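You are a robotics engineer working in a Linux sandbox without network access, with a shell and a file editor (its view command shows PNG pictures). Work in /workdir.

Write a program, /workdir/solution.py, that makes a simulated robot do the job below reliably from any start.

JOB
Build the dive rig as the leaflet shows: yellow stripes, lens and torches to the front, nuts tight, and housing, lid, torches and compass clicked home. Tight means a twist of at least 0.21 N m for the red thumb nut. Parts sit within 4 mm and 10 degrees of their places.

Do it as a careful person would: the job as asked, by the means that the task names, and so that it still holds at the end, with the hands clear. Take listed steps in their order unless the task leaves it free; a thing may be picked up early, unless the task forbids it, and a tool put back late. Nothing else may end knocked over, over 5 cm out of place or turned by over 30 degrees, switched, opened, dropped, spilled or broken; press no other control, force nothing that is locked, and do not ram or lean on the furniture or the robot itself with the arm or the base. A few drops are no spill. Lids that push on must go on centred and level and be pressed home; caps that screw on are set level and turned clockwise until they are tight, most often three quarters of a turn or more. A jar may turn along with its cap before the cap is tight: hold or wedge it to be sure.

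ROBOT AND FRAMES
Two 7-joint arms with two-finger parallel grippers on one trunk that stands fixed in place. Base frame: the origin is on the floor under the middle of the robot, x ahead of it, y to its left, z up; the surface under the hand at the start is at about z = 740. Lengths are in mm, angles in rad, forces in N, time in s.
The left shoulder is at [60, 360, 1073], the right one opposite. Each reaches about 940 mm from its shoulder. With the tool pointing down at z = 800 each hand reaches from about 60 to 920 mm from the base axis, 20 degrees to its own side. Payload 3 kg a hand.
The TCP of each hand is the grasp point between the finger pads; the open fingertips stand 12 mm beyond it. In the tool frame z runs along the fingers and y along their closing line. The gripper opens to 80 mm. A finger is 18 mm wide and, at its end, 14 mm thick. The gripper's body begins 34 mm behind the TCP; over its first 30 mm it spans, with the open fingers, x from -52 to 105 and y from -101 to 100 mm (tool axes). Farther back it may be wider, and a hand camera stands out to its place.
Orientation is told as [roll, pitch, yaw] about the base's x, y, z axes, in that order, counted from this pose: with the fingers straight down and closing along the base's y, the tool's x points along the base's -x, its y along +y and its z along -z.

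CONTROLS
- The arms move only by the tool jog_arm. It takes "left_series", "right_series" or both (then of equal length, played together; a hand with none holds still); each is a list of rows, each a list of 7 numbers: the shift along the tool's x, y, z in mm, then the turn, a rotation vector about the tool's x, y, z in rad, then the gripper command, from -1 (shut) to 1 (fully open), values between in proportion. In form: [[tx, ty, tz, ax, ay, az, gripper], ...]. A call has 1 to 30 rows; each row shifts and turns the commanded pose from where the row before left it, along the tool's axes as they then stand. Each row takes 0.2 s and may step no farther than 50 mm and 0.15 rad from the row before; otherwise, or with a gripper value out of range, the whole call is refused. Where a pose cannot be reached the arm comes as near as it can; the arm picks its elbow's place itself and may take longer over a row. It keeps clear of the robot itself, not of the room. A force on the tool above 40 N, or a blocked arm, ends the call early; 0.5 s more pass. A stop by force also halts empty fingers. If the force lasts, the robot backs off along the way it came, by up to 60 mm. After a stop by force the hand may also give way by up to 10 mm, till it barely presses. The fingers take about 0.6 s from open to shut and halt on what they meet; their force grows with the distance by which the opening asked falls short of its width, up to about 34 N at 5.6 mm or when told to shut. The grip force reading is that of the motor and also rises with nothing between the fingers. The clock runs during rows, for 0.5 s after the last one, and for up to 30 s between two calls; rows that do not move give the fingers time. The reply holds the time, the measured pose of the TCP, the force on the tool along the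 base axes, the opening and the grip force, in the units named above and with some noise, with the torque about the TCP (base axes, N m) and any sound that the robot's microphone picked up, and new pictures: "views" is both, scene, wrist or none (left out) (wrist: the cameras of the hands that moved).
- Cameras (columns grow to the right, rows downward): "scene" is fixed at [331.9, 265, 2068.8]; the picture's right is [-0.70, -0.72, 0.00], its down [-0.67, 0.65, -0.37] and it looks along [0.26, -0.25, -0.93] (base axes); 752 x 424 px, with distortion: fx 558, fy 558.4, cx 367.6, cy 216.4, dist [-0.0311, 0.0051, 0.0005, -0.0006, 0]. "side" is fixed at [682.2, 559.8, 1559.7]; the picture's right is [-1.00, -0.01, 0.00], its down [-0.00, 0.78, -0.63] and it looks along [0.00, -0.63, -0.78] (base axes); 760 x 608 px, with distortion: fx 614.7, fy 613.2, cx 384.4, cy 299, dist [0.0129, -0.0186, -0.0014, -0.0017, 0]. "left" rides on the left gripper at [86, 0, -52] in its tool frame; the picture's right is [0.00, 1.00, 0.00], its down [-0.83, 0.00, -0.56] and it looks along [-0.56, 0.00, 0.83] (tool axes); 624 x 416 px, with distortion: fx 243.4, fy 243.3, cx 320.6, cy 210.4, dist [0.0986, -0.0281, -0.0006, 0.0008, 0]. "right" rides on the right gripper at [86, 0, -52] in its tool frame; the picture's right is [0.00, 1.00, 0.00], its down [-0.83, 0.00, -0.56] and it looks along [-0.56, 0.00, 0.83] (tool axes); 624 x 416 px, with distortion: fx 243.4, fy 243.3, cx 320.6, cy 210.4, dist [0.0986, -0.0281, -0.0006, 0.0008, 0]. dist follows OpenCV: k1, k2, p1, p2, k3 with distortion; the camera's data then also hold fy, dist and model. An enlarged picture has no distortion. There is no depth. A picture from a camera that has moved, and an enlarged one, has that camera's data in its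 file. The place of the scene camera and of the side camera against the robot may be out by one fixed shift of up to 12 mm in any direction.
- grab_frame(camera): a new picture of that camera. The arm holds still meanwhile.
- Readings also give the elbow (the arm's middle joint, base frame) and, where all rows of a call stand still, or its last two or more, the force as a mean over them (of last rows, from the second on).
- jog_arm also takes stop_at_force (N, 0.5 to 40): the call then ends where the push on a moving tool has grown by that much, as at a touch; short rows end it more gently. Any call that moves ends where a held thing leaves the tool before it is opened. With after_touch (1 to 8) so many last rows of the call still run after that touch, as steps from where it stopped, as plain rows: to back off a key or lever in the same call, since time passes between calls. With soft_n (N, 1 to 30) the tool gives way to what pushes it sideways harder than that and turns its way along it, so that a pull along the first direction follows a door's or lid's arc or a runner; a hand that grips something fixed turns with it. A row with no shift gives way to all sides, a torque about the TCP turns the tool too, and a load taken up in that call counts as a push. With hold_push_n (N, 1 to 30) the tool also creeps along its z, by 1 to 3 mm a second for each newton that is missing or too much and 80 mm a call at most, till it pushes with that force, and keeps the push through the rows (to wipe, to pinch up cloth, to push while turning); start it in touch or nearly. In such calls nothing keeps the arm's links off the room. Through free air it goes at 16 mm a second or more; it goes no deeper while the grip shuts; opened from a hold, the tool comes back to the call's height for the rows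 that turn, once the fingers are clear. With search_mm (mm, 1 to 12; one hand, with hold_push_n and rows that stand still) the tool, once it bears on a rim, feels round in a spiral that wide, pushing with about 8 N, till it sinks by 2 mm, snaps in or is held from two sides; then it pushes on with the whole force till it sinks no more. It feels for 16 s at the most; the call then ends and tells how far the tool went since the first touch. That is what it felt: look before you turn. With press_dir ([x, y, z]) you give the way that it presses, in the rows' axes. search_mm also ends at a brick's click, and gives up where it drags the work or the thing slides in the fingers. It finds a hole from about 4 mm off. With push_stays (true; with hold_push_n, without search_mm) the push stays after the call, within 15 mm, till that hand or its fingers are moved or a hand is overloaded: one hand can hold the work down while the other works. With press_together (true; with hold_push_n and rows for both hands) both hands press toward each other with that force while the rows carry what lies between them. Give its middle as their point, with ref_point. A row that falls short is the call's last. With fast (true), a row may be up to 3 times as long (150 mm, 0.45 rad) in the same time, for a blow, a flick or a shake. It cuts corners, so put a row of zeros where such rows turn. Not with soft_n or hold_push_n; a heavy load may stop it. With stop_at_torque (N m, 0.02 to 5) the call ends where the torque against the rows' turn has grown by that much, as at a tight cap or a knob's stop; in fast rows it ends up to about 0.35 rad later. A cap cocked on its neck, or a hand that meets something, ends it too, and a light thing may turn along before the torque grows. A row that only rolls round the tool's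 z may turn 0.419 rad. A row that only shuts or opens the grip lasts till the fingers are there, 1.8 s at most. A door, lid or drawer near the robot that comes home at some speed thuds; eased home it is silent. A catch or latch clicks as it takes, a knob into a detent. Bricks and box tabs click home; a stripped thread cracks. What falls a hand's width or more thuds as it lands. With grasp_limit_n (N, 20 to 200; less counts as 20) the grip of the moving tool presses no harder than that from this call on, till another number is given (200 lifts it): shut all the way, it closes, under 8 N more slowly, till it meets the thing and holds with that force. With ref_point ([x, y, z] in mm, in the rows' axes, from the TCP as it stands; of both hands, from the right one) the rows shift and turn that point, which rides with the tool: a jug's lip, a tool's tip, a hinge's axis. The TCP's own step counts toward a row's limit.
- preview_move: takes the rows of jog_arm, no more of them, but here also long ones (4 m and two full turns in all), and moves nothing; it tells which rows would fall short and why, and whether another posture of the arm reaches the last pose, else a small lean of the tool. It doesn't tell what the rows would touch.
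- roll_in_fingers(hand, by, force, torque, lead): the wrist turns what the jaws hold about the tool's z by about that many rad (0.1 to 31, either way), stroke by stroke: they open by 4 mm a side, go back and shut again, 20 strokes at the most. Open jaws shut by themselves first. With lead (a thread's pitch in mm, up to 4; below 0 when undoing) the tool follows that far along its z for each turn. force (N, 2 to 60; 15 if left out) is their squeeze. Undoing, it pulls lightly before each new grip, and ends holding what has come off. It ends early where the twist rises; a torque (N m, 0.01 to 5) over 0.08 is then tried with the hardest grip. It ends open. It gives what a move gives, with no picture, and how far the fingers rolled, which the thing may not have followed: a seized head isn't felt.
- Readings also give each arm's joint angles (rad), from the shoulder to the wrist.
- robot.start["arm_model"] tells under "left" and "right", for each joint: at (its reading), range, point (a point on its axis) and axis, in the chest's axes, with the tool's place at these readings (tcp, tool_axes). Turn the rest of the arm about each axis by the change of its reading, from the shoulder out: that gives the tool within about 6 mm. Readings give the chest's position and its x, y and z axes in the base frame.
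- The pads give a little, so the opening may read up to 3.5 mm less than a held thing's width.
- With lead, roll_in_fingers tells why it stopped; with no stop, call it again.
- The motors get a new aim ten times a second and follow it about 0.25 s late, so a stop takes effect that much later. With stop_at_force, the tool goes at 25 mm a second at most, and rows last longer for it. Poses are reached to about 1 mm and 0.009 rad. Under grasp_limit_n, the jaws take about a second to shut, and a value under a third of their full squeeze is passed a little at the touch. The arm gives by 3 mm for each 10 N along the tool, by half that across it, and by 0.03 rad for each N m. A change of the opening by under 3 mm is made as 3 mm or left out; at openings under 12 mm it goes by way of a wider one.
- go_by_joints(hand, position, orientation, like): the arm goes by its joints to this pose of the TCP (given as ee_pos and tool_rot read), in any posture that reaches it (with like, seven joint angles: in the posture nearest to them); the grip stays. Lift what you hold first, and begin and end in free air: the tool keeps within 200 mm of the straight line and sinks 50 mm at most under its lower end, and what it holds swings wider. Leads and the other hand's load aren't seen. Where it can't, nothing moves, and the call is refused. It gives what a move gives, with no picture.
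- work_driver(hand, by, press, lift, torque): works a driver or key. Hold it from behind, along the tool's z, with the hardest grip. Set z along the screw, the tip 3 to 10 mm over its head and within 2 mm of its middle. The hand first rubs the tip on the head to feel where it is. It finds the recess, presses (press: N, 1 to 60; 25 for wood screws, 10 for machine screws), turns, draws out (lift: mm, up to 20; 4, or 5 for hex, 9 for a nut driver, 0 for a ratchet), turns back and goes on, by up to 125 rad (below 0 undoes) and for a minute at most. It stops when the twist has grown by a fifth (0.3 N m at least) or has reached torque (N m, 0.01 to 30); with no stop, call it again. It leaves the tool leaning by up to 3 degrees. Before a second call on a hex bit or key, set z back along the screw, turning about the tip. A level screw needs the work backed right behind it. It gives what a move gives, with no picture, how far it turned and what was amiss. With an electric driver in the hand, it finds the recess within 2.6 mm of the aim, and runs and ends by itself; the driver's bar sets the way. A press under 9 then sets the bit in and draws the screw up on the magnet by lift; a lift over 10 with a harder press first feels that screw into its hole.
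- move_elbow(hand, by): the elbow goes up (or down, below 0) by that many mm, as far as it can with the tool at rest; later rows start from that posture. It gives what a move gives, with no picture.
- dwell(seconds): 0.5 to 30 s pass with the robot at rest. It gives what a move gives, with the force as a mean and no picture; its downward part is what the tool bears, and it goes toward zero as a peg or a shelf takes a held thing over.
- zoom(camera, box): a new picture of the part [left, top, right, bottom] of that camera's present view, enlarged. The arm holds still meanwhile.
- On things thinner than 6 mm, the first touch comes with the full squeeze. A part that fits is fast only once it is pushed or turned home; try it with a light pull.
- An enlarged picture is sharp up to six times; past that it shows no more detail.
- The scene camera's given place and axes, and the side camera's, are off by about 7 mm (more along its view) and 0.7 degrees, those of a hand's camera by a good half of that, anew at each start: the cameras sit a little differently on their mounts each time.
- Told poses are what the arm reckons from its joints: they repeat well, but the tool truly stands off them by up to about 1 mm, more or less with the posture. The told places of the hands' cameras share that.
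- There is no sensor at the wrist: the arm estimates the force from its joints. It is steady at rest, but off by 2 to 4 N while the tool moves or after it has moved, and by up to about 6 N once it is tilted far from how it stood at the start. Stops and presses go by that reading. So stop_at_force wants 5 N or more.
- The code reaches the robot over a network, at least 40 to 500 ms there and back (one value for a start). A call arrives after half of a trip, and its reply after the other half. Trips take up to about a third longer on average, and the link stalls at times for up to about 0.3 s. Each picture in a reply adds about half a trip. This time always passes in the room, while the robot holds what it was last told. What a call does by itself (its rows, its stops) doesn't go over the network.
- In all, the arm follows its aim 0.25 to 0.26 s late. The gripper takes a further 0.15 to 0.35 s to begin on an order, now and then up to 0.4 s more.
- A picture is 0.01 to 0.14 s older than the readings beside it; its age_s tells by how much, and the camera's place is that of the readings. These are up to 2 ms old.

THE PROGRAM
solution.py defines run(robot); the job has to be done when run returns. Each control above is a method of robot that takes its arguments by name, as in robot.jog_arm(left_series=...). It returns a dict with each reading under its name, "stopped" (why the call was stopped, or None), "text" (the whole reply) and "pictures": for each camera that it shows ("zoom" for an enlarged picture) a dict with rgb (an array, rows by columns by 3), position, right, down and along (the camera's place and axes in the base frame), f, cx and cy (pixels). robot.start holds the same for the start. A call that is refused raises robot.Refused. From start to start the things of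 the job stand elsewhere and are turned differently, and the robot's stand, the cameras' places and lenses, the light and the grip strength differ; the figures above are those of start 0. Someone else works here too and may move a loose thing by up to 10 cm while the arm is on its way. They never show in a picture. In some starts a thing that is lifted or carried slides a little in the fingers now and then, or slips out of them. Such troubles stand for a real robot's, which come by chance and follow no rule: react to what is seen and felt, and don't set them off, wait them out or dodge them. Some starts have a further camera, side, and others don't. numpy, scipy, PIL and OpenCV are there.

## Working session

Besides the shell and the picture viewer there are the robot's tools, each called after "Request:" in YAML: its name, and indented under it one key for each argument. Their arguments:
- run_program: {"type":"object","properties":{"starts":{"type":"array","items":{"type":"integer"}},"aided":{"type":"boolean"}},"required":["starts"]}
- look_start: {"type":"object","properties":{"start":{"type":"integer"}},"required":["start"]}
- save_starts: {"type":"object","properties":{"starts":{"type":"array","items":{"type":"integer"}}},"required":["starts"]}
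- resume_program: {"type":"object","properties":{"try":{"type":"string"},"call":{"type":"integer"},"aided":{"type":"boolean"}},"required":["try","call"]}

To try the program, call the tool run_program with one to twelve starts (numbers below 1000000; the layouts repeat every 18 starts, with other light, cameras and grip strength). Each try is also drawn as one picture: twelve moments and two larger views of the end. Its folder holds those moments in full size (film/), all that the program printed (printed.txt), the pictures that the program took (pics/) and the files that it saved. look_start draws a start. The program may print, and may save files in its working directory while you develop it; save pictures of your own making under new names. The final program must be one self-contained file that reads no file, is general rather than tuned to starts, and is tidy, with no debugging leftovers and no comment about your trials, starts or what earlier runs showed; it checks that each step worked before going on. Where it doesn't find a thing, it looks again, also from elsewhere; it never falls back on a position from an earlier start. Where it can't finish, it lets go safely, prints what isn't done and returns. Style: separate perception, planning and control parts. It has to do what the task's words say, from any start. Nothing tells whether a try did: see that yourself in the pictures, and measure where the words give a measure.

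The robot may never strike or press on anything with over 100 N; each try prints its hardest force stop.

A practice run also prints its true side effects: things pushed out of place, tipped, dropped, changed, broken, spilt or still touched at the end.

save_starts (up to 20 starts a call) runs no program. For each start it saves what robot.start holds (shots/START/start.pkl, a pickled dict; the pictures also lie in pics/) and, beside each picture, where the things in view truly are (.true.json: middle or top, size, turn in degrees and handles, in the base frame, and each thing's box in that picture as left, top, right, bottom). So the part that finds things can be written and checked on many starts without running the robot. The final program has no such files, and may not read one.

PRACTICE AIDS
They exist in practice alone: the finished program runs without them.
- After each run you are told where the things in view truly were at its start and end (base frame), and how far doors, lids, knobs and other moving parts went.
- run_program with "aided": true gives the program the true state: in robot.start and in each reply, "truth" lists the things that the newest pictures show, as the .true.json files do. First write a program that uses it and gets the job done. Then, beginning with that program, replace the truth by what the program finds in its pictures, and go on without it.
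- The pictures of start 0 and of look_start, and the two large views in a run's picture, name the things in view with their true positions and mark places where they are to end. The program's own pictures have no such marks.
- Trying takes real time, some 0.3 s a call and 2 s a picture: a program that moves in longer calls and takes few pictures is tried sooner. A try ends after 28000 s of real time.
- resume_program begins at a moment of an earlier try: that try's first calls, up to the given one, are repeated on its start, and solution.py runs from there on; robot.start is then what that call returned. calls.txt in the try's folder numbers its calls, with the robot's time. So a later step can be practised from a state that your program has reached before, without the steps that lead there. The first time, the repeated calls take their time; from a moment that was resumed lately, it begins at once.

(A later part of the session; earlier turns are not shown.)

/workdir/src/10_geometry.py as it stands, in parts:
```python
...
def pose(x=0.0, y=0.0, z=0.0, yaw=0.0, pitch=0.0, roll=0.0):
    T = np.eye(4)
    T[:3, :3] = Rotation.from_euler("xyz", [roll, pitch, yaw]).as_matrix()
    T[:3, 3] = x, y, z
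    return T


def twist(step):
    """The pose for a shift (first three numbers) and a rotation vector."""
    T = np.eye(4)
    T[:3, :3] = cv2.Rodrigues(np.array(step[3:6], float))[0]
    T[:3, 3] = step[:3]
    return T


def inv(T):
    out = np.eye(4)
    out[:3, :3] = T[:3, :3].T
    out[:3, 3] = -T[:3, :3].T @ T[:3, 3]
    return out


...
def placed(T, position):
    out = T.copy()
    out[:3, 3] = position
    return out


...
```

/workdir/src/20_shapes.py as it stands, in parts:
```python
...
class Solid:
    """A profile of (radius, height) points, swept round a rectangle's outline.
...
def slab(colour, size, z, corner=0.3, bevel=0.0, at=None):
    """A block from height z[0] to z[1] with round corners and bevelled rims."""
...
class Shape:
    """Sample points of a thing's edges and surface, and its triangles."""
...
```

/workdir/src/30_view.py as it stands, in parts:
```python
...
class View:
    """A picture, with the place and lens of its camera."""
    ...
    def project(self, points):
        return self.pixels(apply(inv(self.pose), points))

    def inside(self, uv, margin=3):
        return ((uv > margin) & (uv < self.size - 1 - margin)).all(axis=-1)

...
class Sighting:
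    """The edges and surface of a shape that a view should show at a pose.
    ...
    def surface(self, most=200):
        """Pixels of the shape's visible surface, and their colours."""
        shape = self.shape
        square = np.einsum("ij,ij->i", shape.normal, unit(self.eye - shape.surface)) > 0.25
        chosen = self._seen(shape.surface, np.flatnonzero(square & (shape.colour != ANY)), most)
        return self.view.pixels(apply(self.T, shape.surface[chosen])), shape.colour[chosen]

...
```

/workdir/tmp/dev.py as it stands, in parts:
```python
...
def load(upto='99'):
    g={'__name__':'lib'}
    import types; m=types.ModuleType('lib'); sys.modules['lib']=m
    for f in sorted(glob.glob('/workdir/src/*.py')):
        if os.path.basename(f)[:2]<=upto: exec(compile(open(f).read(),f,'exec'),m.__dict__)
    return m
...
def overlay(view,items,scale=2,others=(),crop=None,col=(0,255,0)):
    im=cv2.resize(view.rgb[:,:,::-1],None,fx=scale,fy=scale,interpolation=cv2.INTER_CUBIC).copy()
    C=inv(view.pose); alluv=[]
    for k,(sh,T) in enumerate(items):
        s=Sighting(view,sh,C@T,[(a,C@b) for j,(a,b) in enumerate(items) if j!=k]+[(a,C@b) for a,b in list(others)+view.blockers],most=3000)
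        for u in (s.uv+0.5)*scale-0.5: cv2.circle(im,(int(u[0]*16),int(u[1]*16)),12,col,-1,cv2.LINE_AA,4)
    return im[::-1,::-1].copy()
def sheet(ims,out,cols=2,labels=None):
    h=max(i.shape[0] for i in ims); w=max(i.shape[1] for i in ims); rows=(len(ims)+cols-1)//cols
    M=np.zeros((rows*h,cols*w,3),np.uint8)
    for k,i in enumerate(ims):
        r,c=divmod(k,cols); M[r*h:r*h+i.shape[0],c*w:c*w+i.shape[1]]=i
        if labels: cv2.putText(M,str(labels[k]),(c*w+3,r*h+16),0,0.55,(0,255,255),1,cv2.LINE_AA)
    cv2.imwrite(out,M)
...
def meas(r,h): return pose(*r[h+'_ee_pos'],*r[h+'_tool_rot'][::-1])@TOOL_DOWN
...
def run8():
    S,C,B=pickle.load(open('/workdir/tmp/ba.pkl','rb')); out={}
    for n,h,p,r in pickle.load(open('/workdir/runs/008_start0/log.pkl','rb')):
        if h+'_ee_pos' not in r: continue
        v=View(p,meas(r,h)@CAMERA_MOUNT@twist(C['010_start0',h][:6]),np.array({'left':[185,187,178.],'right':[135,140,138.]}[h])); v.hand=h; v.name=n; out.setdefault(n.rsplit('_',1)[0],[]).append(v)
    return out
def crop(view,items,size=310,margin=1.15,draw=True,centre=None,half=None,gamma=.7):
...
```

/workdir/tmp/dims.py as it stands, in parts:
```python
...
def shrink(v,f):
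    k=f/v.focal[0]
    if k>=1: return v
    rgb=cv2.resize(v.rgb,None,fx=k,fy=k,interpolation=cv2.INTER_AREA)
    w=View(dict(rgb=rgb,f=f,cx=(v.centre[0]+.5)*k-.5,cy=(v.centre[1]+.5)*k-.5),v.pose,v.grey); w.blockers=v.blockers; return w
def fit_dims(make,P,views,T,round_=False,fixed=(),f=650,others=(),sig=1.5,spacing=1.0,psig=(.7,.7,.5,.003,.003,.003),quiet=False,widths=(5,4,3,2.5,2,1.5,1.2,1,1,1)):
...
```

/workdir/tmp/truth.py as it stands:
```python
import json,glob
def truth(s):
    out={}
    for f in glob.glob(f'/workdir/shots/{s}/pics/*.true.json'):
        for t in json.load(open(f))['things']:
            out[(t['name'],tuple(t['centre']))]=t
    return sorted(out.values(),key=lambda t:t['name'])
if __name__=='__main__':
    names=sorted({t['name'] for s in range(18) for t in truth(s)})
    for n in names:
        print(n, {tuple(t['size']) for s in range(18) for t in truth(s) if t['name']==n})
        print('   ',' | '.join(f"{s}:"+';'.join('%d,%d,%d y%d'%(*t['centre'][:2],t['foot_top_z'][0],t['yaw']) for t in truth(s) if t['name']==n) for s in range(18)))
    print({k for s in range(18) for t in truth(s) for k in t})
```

View /workdir/tmp/m1.png

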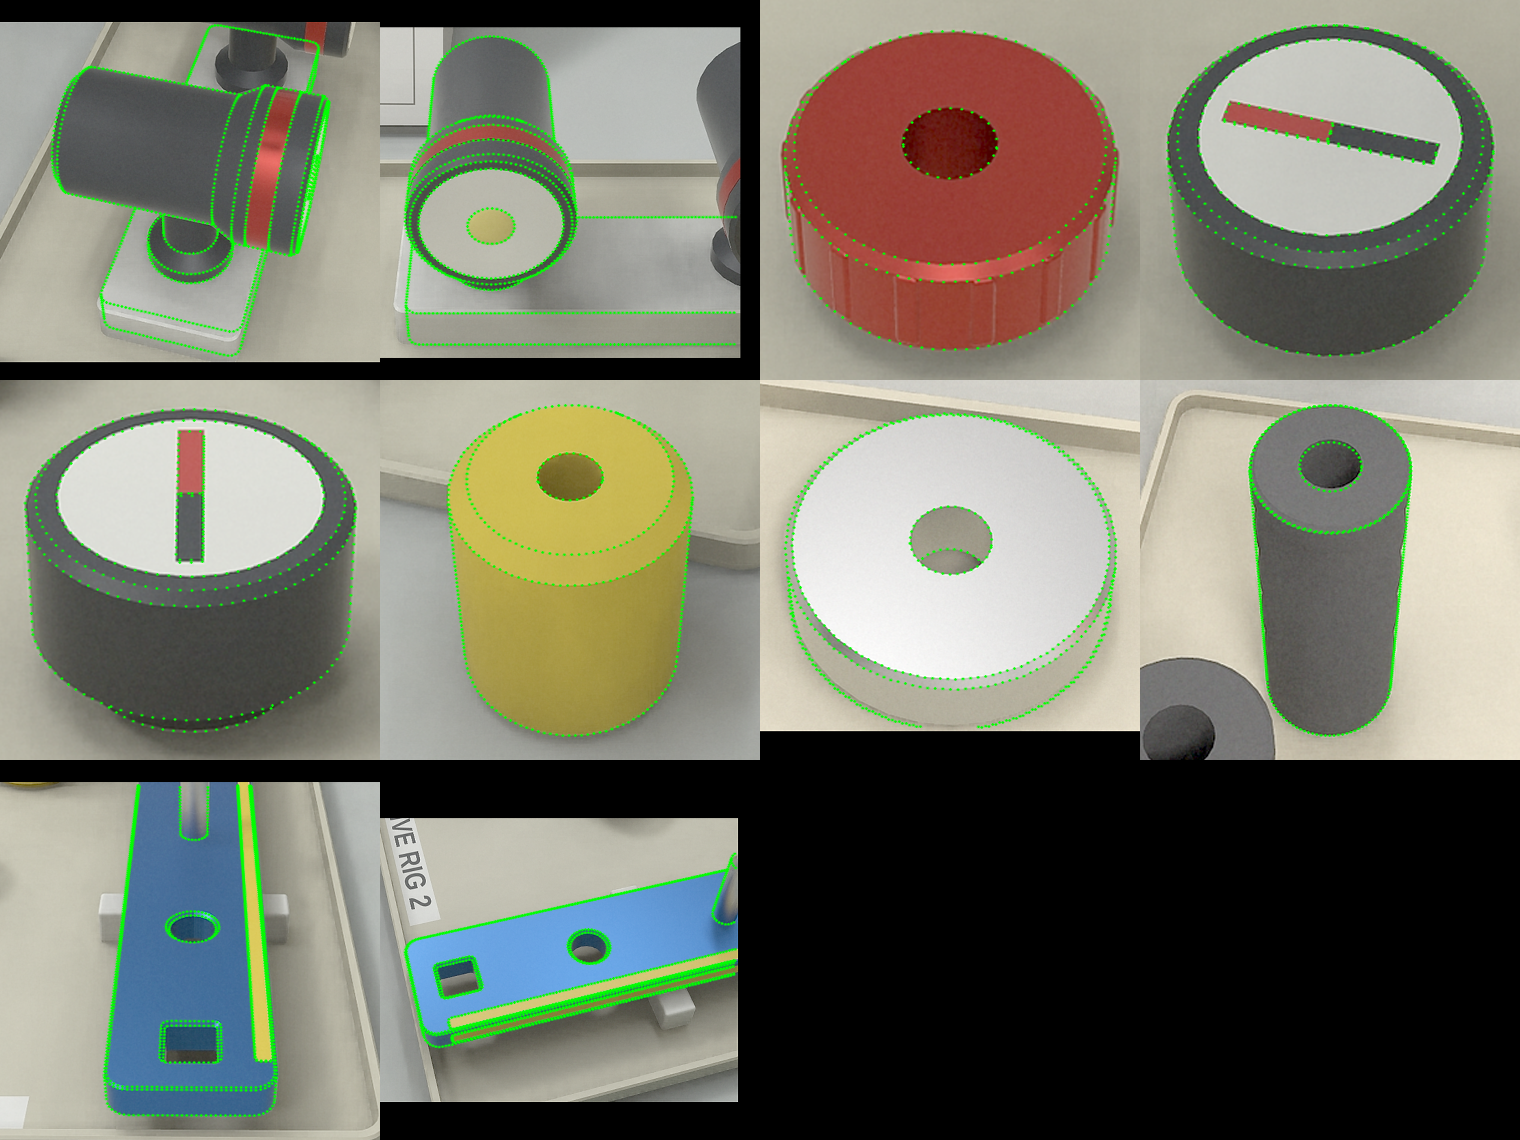

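```bash
cd /workdir; cat >> tmp/dev.py <<'EOF'
def survey_views(s):
    S,C,B=pickle.load(open('/workdir/tmp/ba.pkl','rb')); d='010_start0' if s==0 else f'011_start{s}'; out={}
    L=pickle.load(open(f'/workdir/runs/{d}/log.pkl','rb')); grey={}
    for n,h,p,r in L:
        if n[:4]=='wide': grey.setdefault(h,[]).append(p['rgb'][20:110,200:420].reshape(-1,3))
    for n,h,p,r in L:
        if n[:4] in('wide','zoom'):
            v=View(p,meas(r,h)@CAMERA_MOUNT@twist(C[d,h][:6]),np.median(np.concatenate(grey[h]),axis=0)); v.hand=h; v.tool=meas(r,h); out[n,h]=v
    return out
def ortho(v,z,x0,x1,y0,y1,k=1.0):
    X,Y=np.meshgrid(np.arange(x1,x0,-1/k),np.arange(y1,y0,-1/k),indexing='ij'); uv=v.project(np.stack([X,Y,X*0+z],-1)).astype(np.float32)
    im=cv2.remap(v.rgb[:,:,::-1].copy(),uv[...,0],uv[...,1],cv2.INTER_CUBIC)
    for x in range(int(np.ceil(x0/50))*50,x1,50): cv2.line(im,(0,int((x1-x)*k)),(6,int((x1-x)*k)),(0,255,255)); cv2.putText(im,str(x),(8,int((x1-x)*k)+4),0,.35,(0,255,255))
    for y in range(int(np.ceil(y0/50))*50,y1,50): cv2.line(im,(int((y1-y)*k),0),(int((y1-y)*k),6),(0,255,255)); cv2.putText(im,str(y),(int((y1-y)*k)-10,16),0,.35,(0,255,255))
    return im
EOF
cat > tmp/t14.py <<'EOF'
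from dims import *
V=survey_views(2)
st=pickle.load(open('shots/2/start.pkl','rb')); p=st['pictures']['scene']
sv=View(p,placed(twist(np.r_[0,0,0,Rotation.from_matrix(np.column_stack([p['right'],p['down'],p['along']])).as_rotvec()]),p['position']))
a=np.hstack([ortho(V['wide0','left'],744,480,960,100,560,1.7),ortho(V['wide1','right'],744,480,960,-540,-80,1.7)])
b=ortho(sv,740,100,1150,-1000,900,.6)
M=np.zeros((a.shape[0]+b.shape[0],a.shape[1],3),np.uint8); M[:len(a)]=a; M[len(a):,:b.shape[1]]=b; cv2.imwrite('tmp/m1.png',M)
EOF
python tmp/t14.py
```

```text
(no output)
```

View /workdir/tmp/m1.png

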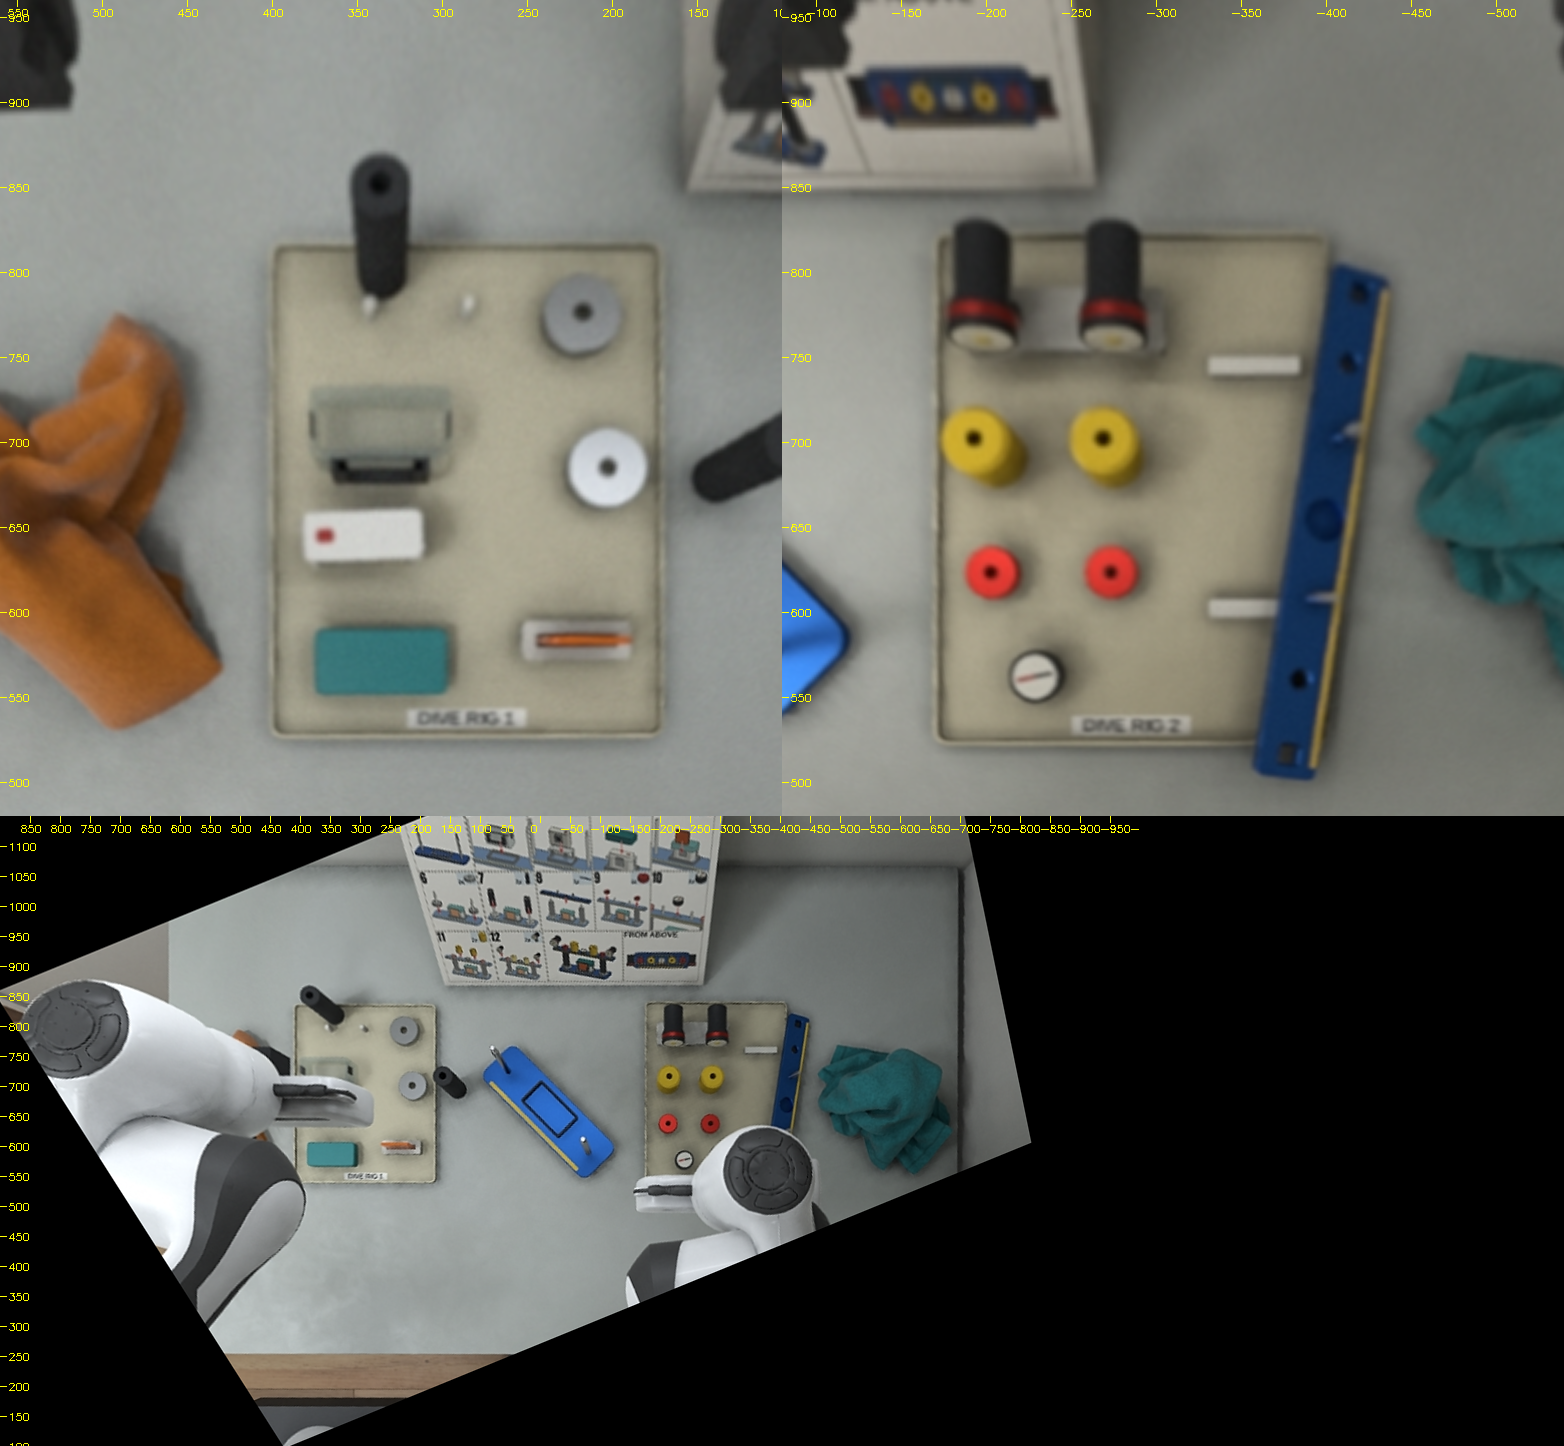

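```bash
cd /workdir; cat > tmp/t13.py <<'EOF'
from dims import *
R=run8(); ims=[]
def go(name,make,P,T,V=None,w=(3,2.5,2,1.5,1.2,1,1,1),f=750,**k):
    V=V or R[name]
    print(name); sh,Ts,P=fit_dims(make,P,V,T,widths=w,f=f,psig=(1,1,1,.004,.004,.004),quiet=True,spacing=2,**k)
    print('   ',[(t[:3,3]-T[:3,3]).round(1).tolist() for t in Ts])
    ims.extend(crop(v,[(sh,t)],520,gamma=.8,margin=1.02) for v,t in list(zip(V,Ts))[:1])
tray=lambda p:Solid(BEIGE,[(p.r,0),(p.r,p.h),(p.r-p.t,p.h),(p.r-p.t,4)],(p.L/2-p.r,p.W/2-p.r))
V=survey_views(0); V2=survey_views(2); V12=survey_views(12)
go('tray1',lambda p:[tray(p),slab(WHITE,(62,22),(4,16),2,at=pose(p.fx,p.fy)),*[Solid(WHITE,[(p.pr,4),(p.pr,p.ph),(p.pr-1.5,p.ph+1.5)],at=pose(x,p.py)) for x in(p.p0,p.p1)]],
  dict(L=230,W=290,r=8,h=11,t=3,fx=62,fy=-85,pr=4,ph=20,p0=-56,p1=0,py=107),pose(720,236,738,-pi/2),V=R['tray1']+[V['zoom0','left']])
go('tray2',lambda p:[tray(p),slab(WHITE,(p.hl,p.hw),(4,16),3,at=pose(p.fx,p.fy)),*[slab(WHITE,(p.sl,p.sw),(4,14),at=pose(p.sx,y)) for y in(p.s0,p.s1)]],
  dict(L=230,W=300,r=8,h=11,t=3,fx=-38,fy=99,hl=116,hw=36,sl=54,sw=10,sx=72,s0=73,s1=-67),pose(720,-335,740,-pi/2),V=R['tray2']+[V['zoom1','right']])
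go('leaf',lambda p:[slab(WHITE,(p.L,3),(0,p.H),at=pose(roll=-p.a/50))],dict(L=421,H=297,a=15),pose(849,-54,740,-pi/2),V=[V2['wide1','left'],V2['wide0','right'],V2['wide1','right'],V2['wide0','left']],w=(5,4,3,2,1.5,1,1),sig=5)
sheet(ims,'tmp/m1.png',3)
# cloth heights by plane sweep
for nm,a,b,box in (('teal',V['wide1','right'],R['tray2'][1],(600,830,-740,-490)),('orange',V['wide0','left'],V['wide1','left'],(570,830,370,600))):
    best=[]
    for z in range(740,830,4):
        A,B=[cv2.cvtColor(ortho(v,z,*box),6).astype(np.float32) for v in(a,b)]; bl=lambda x,s:cv2.GaussianBlur(x,(0,0),s)
        A,B=bl(A,1.5)-bl(A,6),bl(B,1.5)-bl(B,6); best.append(bl(A*B,8)/np.sqrt(bl(A*A,8)*bl(B*B,8)+1))
    best=np.array(best); print(nm); print(np.where(best.max(0)>.7,best.argmax(0)*4,-1)[20::25,20::25])
EOF
python tmp/t13.py 2>&1 | tail -32 | cut -c1-330
```

```text
tray1
L=225.49 W=284.71 r=4.71 h=7.76 t=0.50 fx=62.15 fy=-87.92 pr=3.18 ph=19.96 p0=-56.66 p1=0.22 py=103.80 | agree [0.81 0.83 0.8  0.88 0.82]
    [[1.6, 1.5, -0.6], [1.8, 2.6, -1.1], [2.3, 2.5, -0.0], [3.3, 2.4, -0.1], [4.7, 0.4, -1.8]]
tray2
L=224.40 W=295.03 r=5.30 h=6.13 t=0.52 fx=-38.84 fy=95.73 hl=116.16 hw=35.96 sl=51.69 sw=9.22 sx=71.43 s0=70.21 s1=-69.18 | agree [0.67 0.74 0.65 0.72 0.79]
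    [[1.9, -1.2, -0.8], [0.4, 0.3, 0.3], [2.0, 0.9, -0.7], [1.7, 0.0, -1.1], [2.8, -0.3, -1.3]]
leaf
L=421.41? H=297.00? a=24.92 | agree [0.97 0.86 0.93 0.77]
    [[3.6, 0.5, -0.0], [2.6, -0.3, 1.0], [3.2, -0.0, 0.8], [2.5, -3.4, 0.8]]
teal
[[32 84 72 -1 12 -1 88 88 84 44]
 [56 -1 -1 -1 -1 -1 -1 -1 -1 -1]
 [16 -1  0 -1 -1 -1 -1 -1 -1 -1]
 [40 -1 -1 -1 -1 -1 -1 -1 -1 -1]
 [28 -1 -1 -1 -1 -1 -1 -1 -1 -1]
 [ 4 -1 -1 -1 -1 -1 -1 -1 -1 -1]
 [ 0  0 -1 -1 -1 -1 -1 -1 -1 -1]
 [ 0 -1 -1 -1 -1 -1 -1 -1 -1 -1]
 [ 0 -1 -1 -1 -1 -1 -1 -1 -1 -1]]
orange
[[-1 36 60 56 56 52 -1  0 -1]
 [-1 -1 -1 16 -1 -1 -1 -1  0]
 [88 -1 -1 -1 -1 -1 -1 -1  0]
 [88 -1 -1 -1 76 -1 24  0 -1]
 [48 -1 -1 -1 84 44 24  0 -1]
 [52 -1 -1 -1 84 52 -1  0  0]
 [68 -1 -1 -1 -1 68 48  4  0]
 [72  0 -1 -1 -1 -1 -1  4  0]
 [84 -1 -1 -1 -1 -1  0  0  0]
 [32 -1 -1 -1 -1  0  0  0 -1]]
```

```bash
cd /workdir; cat > src/21_parts.py <<'EOF'


# The things of the job. Each stands on z = 0, its length along x, its front to -y.

TABLE = 740.0
TRAY_FLOOR = 4.0
POST, PIN, SOCKET = 92.0, 46.0, 134.0
FORWARD = pose(roll=pi / 2)


def both(x):
    return pose(-x), pose(x)


def tube(colour, outer, inner, height, bevel):
    return Solid(colour, [(outer - bevel, 0), (outer, bevel), (outer, height - bevel),
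                          (outer - bevel, height), (inner, height), (inner, 0)], ends="loop")


def hole(radius, top, bottom, at=pose(), core=(0.0, 0.0)):
    return Solid(ANY, [(radius + 0.8, top), (radius, top - 0.8), (radius, bottom)], core, at, "hole")


def tray(length, depth):
    return Solid(BEIGE, [(7, 0), (7, 10), (4.5, 10), (4.5, TRAY_FLOOR)], (length / 2 - 7, depth / 2 - 7))


SOLIDS = {
    "base": [
        slab(BLUE, (240, 76), (0, 10), 14, 1),
        slab(YELLOW, (200, 6), (9.9, 10.3), 2, at=pose(y=-33)),
        Solid(BLACK, [(5, 10), (5, 17), (4, 18), (2, 18), (0.8, 16.5), (0.8, 10)], (38, 19),
              pose(y=4), "loop"),
        *[Solid(STEEL, [(5, 10), (5, 114), (4, 115), (4, 129), (3, 130.5)], at=T) for T in both(POST)]],
    "housing": [
        Solid(CLEAR, [(5, 0), (5, 37.4), (4.4, 38), (1.5, 38), (0.6, 37.2), (0.6, 4)], (33, 14), ends="loop"),
        *[slab(BLACK, (8.8, 9.2), (10.3, 35.8), at=T @ pose(y=-23.6)) for T in both(22.5)],
        slab(BLACK, (36.2, 9.2), (10.3, 12.7), at=pose(y=-23.6)),
        *[slab(BLACK, (1, 12), (22, 37), 0.2, at=T) for T in both(37.6)]],
    "camera": [
        slab(WHITE, (64, 26), (0, 44), 5.3, 1.2),
        slab(RED, (10, 8), (43.9, 44.3), 3.4, at=pose(20)),
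        slab(BLACK, (25.8, 25.8), (12.9, 13.3), 4, at=pose(z=24) @ FORWARD),
        slab(BLACK, (52, 31), (-13.2, -12.9), at=pose(z=22.5) @ FORWARD)],
    "lid": [slab(TEAL, (76, 38), (0, 16), 5.4, 1.2)],
    "filter": [slab(ORANGE, (44, 40), (-2, 2), 4, at=pose(z=20) @ FORWARD)],
    "weight": [tube(STEEL, 23, 5.7, 12, 1)],
    "grip": [Solid(BLACK, [(13.5, 0), (14.7, 1.2), (14.7, 84), (5.7, 84), (5.7, 0)], ends="loop")],
    "bar": [
        slab(BLUE, (296, 35.8), (0, 8), 5, 0.7),
        slab(YELLOW, (280, 3.6), (7.9, 8.2), 1, at=pose(y=-15.2)),
        slab(YELLOW, (280, 4.2), (17.8, 18.1), 1, at=pose(z=4) @ FORWARD),
        *[Solid(STEEL, [(4, 8), (4, 33.5), (2.5, 35)], at=T) for T in both(PIN)],
        *[hole(5.8, 8, 0, T) for T in both(POST)],
        *[hole(1, 8, 0, T, (4.7, 4.7)) for T in both(SOCKET)],
        hole(12, 8, 3)],
    "nut": [Solid(RED, [(9.6, 0), (9.6, 3), (14.9, 5), (14.9, 14.8), (13.9, 16), (4.2, 16), (4.2, 0)],
                  ends="loop")],
    "compass": [
        Solid([BLACK] * 6 + [WHITE], [(10.5, 0), (10.5, 5), (14.9, 5), (14.9, 18), (13.9, 19), (12, 19)]),
        slab(RED, (2.4, 10), (18.9, 19.2), at=pose(y=5)),
        slab(BLACK, (2.4, 10), (18.9, 19.2), at=pose(y=-5))],
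    "float": [tube(YELLOW, 17.9, 4.7, 44, 3)],
    "torch": [
        Solid([BLACK] * 5 + [RED, BLACK, BLACK, BLACK, WHITE, YELLOW],
              [(12.8, -28), (14.9, -26), (14.9, 9), (17.9, 14), (17.9, 17), (17.9, 22), (17.9, 27),
               (16.9, 28), (15, 28), (5, 28)], at=pose(z=44) @ FORWARD),
        Solid(BLACK, [(10.8, 8), (10.8, 12), (6.8, 15), (6.8, 30)]),
        slab(BLACK, (10, 10), (0, 8))],
    "first tray": [
        tray(228, 288),
        slab(WHITE, (62, 22), (4, 16), 2, at=pose(62, -87)),
        *[Solid(WHITE, [(3.5, 4), (3.5, 20), (2, 21.5)], at=pose(x, 105)) for x in (-56, 0)]],
    "second tray": [
        tray(228, 298),
        slab(WHITE, (116, 36), (4, 16), 3, at=pose(-38, 97)),
        *[slab(WHITE, (52, 10), (4, 14), at=pose(72, y)) for y in (71, -69)]],
    "leaflet": [slab(WHITE, (421, 3), (0, 297), at=pose(roll=-0.5))],
}
EOF
cat > tmp/t13.py <<'EOF'
from dims import *
R=run8(); ims=[]
tr=lambda p:Solid(BEIGE,[(p.r,0),(p.r,p.h),(p.r-p.t,p.h),(p.r-p.t,4)],(p.L/2-p.r,p.W/2-p.r))
V=R['barend'][:3]+R['torch'][1:2]+R['float'][:1]+R['bar'][:2]
sh,Ts,P=fit_dims(lambda p:[tr(p)],dict(L=228,W=298,r=7,h=10,t=2.5),V,pose(722,-335,739,-pi/2),widths=(2,1.5,1.2,1,1,1),f=700,psig=(1,1,1,.003,.003,.003),spacing=2,others=[(Shape(SOLIDS['bar']),pose(72,1,14,pi/2))])
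sheet([overlay(shrink(v,700),[(sh,t)],1.2) for v,t in list(zip(V,Ts))[:4:3]],'tmp/m1.png',2)
EOF
python tmp/t13.py
```

```text
L=226.68? W=297.98? r=8.06 h=9.15 t=2.39 | agree [1.01 0.98 0.96 0.68 0.63 0.88 0.73]
   pos [ 722.2 -335.1  738.8] sd [0.67 0.81 0.56]
```

View /workdir/tmp/m1.png

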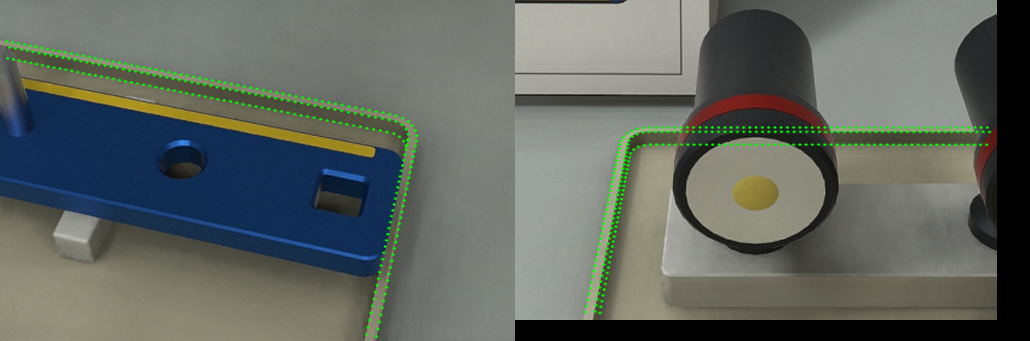

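```bash
cd /workdir; cat >> tmp/dev.py <<'EOF'
KEY={'rig base':'base','trim weight':'weight','hand grip':'grip','rig camera':'camera','filter':'filter','top bar':'bar','float':'float','rig housing':'housing','housing lid':'lid','thumb nut':'nut','torch':'torch'}
def true_poses(s):
    out=[]
    for t in truth(s):
        k=[v for n,v in KEY.items() if n in t['name']][0]; T=pose(*t['centre'][:2],t['foot_top_z'][0],np.radians(t['yaw']))
        out.append((k,T@pose(y=4.5) if k=='housing' else T))
    return out
EOF
cat > tmp/t15.py <<'EOF'
from dims import *
SH={k:Shape(v) for k,v in SOLIDS.items()}; acc={}
for s in [0,1,2,4,8,9,11,12,14,16,17]:
    V=survey_views(s); P=[(k,T) for k,T in true_poses(s)]
    F=[T for k,T in P if k=='filter'][0]; P.append(('first tray',placed(F@pose(-62,87),np.r_[(F@pose(-62,87))[:2,3],740])))
    for (n,h),v in V.items():
        if n[:4]!='zoom': continue
        hsv=cv2.cvtColor(v.balanced,cv2.COLOR_RGB2HSV); C=inv(v.pose)
        for i,(k,T) in enumerate(P):
            if k=='bar' and T[2,3]<754: continue
            sg=Sighting(v,SH[k],C@T,[(SH[a],C@b) for j,(a,b) in enumerate(P) if j!=i and 'tray' not in a]); uv,c=sg.surface()
            for cc in set(c): acc.setdefault((k,COLOURS[cc]),[]).append(hsv[np.rint(uv[c==cc,1]).astype(int),np.rint(uv[c==cc,0]).astype(int)])
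        uv=v.project(np.c_[np.random.uniform(480,900,300),np.random.uniform(-100,100,300),np.full(300,740)]); uv=uv[v.inside(uv)].astype(int); x=hsv[uv[:,1],uv[:,0]]; acc.setdefault(('table',''),[]).append(x[(x[:,1]<.3)&(x[:,2]>.5)])
for k,a in sorted(acc.items()):
    a=np.concatenate(a); q=lambda x,r:np.percentile(x,[8,25,50,75,92]).round(r)
    print('%-18s'%' '.join(k),'h',q((a[:,0]+40)%360-40,0),'s',q(a[:,1],2),'v',q(a[:,2],2))
EOF
python tmp/t15.py | sed 's/  */ /g'
```

```text
bar blue h [215. 216. 217. 217. 219.] s [0.37 0.75 0.79 0.81 0.82] v [0.53 0.63 0.69 0.76 1.04]
bar steel h [ 28. 217. 221. 228. 242.] s [0.05 0.08 0.27 0.55 0.75] v [0.48 0.58 0.69 0.81 1.02]
bar yellow h [41. 43. 45. 46. 95.] s [0.22 0.44 0.55 0.61 0.65] v [0.52 0.87 1.09 1.17 1.27]
base black h [217. 219. 221. 225. 231.] s [0.13 0.23 0.43 0.7 0.81] v [0.16 0.24 0.33 0.48 0.68]
base blue h [216. 217. 217. 218. 219.] s [0.6 0.76 0.78 0.79 0.8 ] v [0.55 0.74 0.98 1.33 1.62]
base steel h [ 31. 215. 220. 226. 248.] s [0.02 0.03 0.09 0.57 0.81] v [0.46 0.6 0.69 0.81 1.01]
base yellow h [43. 45. 46. 46. 47.] s [0.28 0.5 0.61 0.67 0.72] v [1.04 1.15 1.26 1.44 1.6 ]
camera black h [ 33. 41. 51. 188. 221.] s [0.02 0.04 0.08 0.16 0.22] v [0.14 0.19 0.28 0.37 0.52]
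camera red h [-1. -0. 1. 1. 2.] s [0.45 0.61 0.63 0.65 0.7 ] v [0.87 0.94 0.96 1.02 1.22]
camera white h [-26. -2. 36. 259. 307.] s [0.01 0.02 0.02 0.05 0.11] v [0.63 0.84 1.17 1.28 1.43]
filter orange h [16. 19. 21. 23. 24.] s [0.41 0.6 0.73 0.82 0.86] v [0.74 0.94 1.14 1.24 1.37]
first tray beige h [37. 39. 41. 43. 47.] s [0.09 0.12 0.13 0.15 0.18] v [0.58 0.82 0.97 1.08 1.19]
first tray white h [-3. 10. 17. 27. 39.] s [0.03 0.04 0.06 0.08 0.13] v [0.67 0.83 0.96 1.1 1.23]
float yellow h [44. 45. 46. 47. 48.] s [0.67 0.76 0.78 0.8 0.83] v [0.66 0.87 1.09 1.36 1.47]
grip black h [ 13. 55. 217. 237. 266.] s [0.02 0.03 0.05 0.08 0.12] v [0.15 0.18 0.22 0.28 0.36]
housing black h [ 33. 43. 93. 226. 243.] s [0.03 0.06 0.09 0.13 0.18] v [0.08 0.2 0.27 0.32 0.4 ]
housing clear h [ 48. 54. 65. 75. 105.] s [0.04 0.06 0.07 0.09 0.12] v [0.64 0.75 0.81 0.87 0.96]
lid teal h [172. 185. 186. 187. 189.] s [0.36 0.44 0.52 0.56 0.59] v [0.5 0.73 0.79 0.84 0.91]
nut red h [1. 2. 3. 4. 7.] s [0.66 0.75 0.78 0.82 0.85] v [0.61 0.75 0.92 1.52 1.77]
table h [ 19. 64. 208. 227. 247.] s [0.01 0.01 0.02 0.04 0.08] v [0.71 0.89 0.99 1.15 1.3 ]
torch black h [ -2. 36. 218. 232. 257.] s [0.02 0.05 0.09 0.12 0.24] v [0.22 0.26 0.3 0.39 0.71]
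torch red h [-1. 1. 2. 3. 6.] s [0.34 0.57 0.7 0.79 0.82] v [0.45 0.55 0.67 0.78 1.01]
torch white h [28. 34. 37. 40. 44.] s [0.06 0.08 0.11 0.13 0.2 ] v [0.68 0.91 1. 1.09 1.19]
torch yellow h [41. 44. 46. 46. 47.] s [0.18 0.29 0.41 0.5 0.56] v [0.92 0.99 1.04 1.12 1.2 ]
weight steel h [ 41. 189. 228. 241. 267.] s [0.01 0.02 0.03 0.05 0.12] v [0.5 0.71 0.85 1.02 1.38]
```

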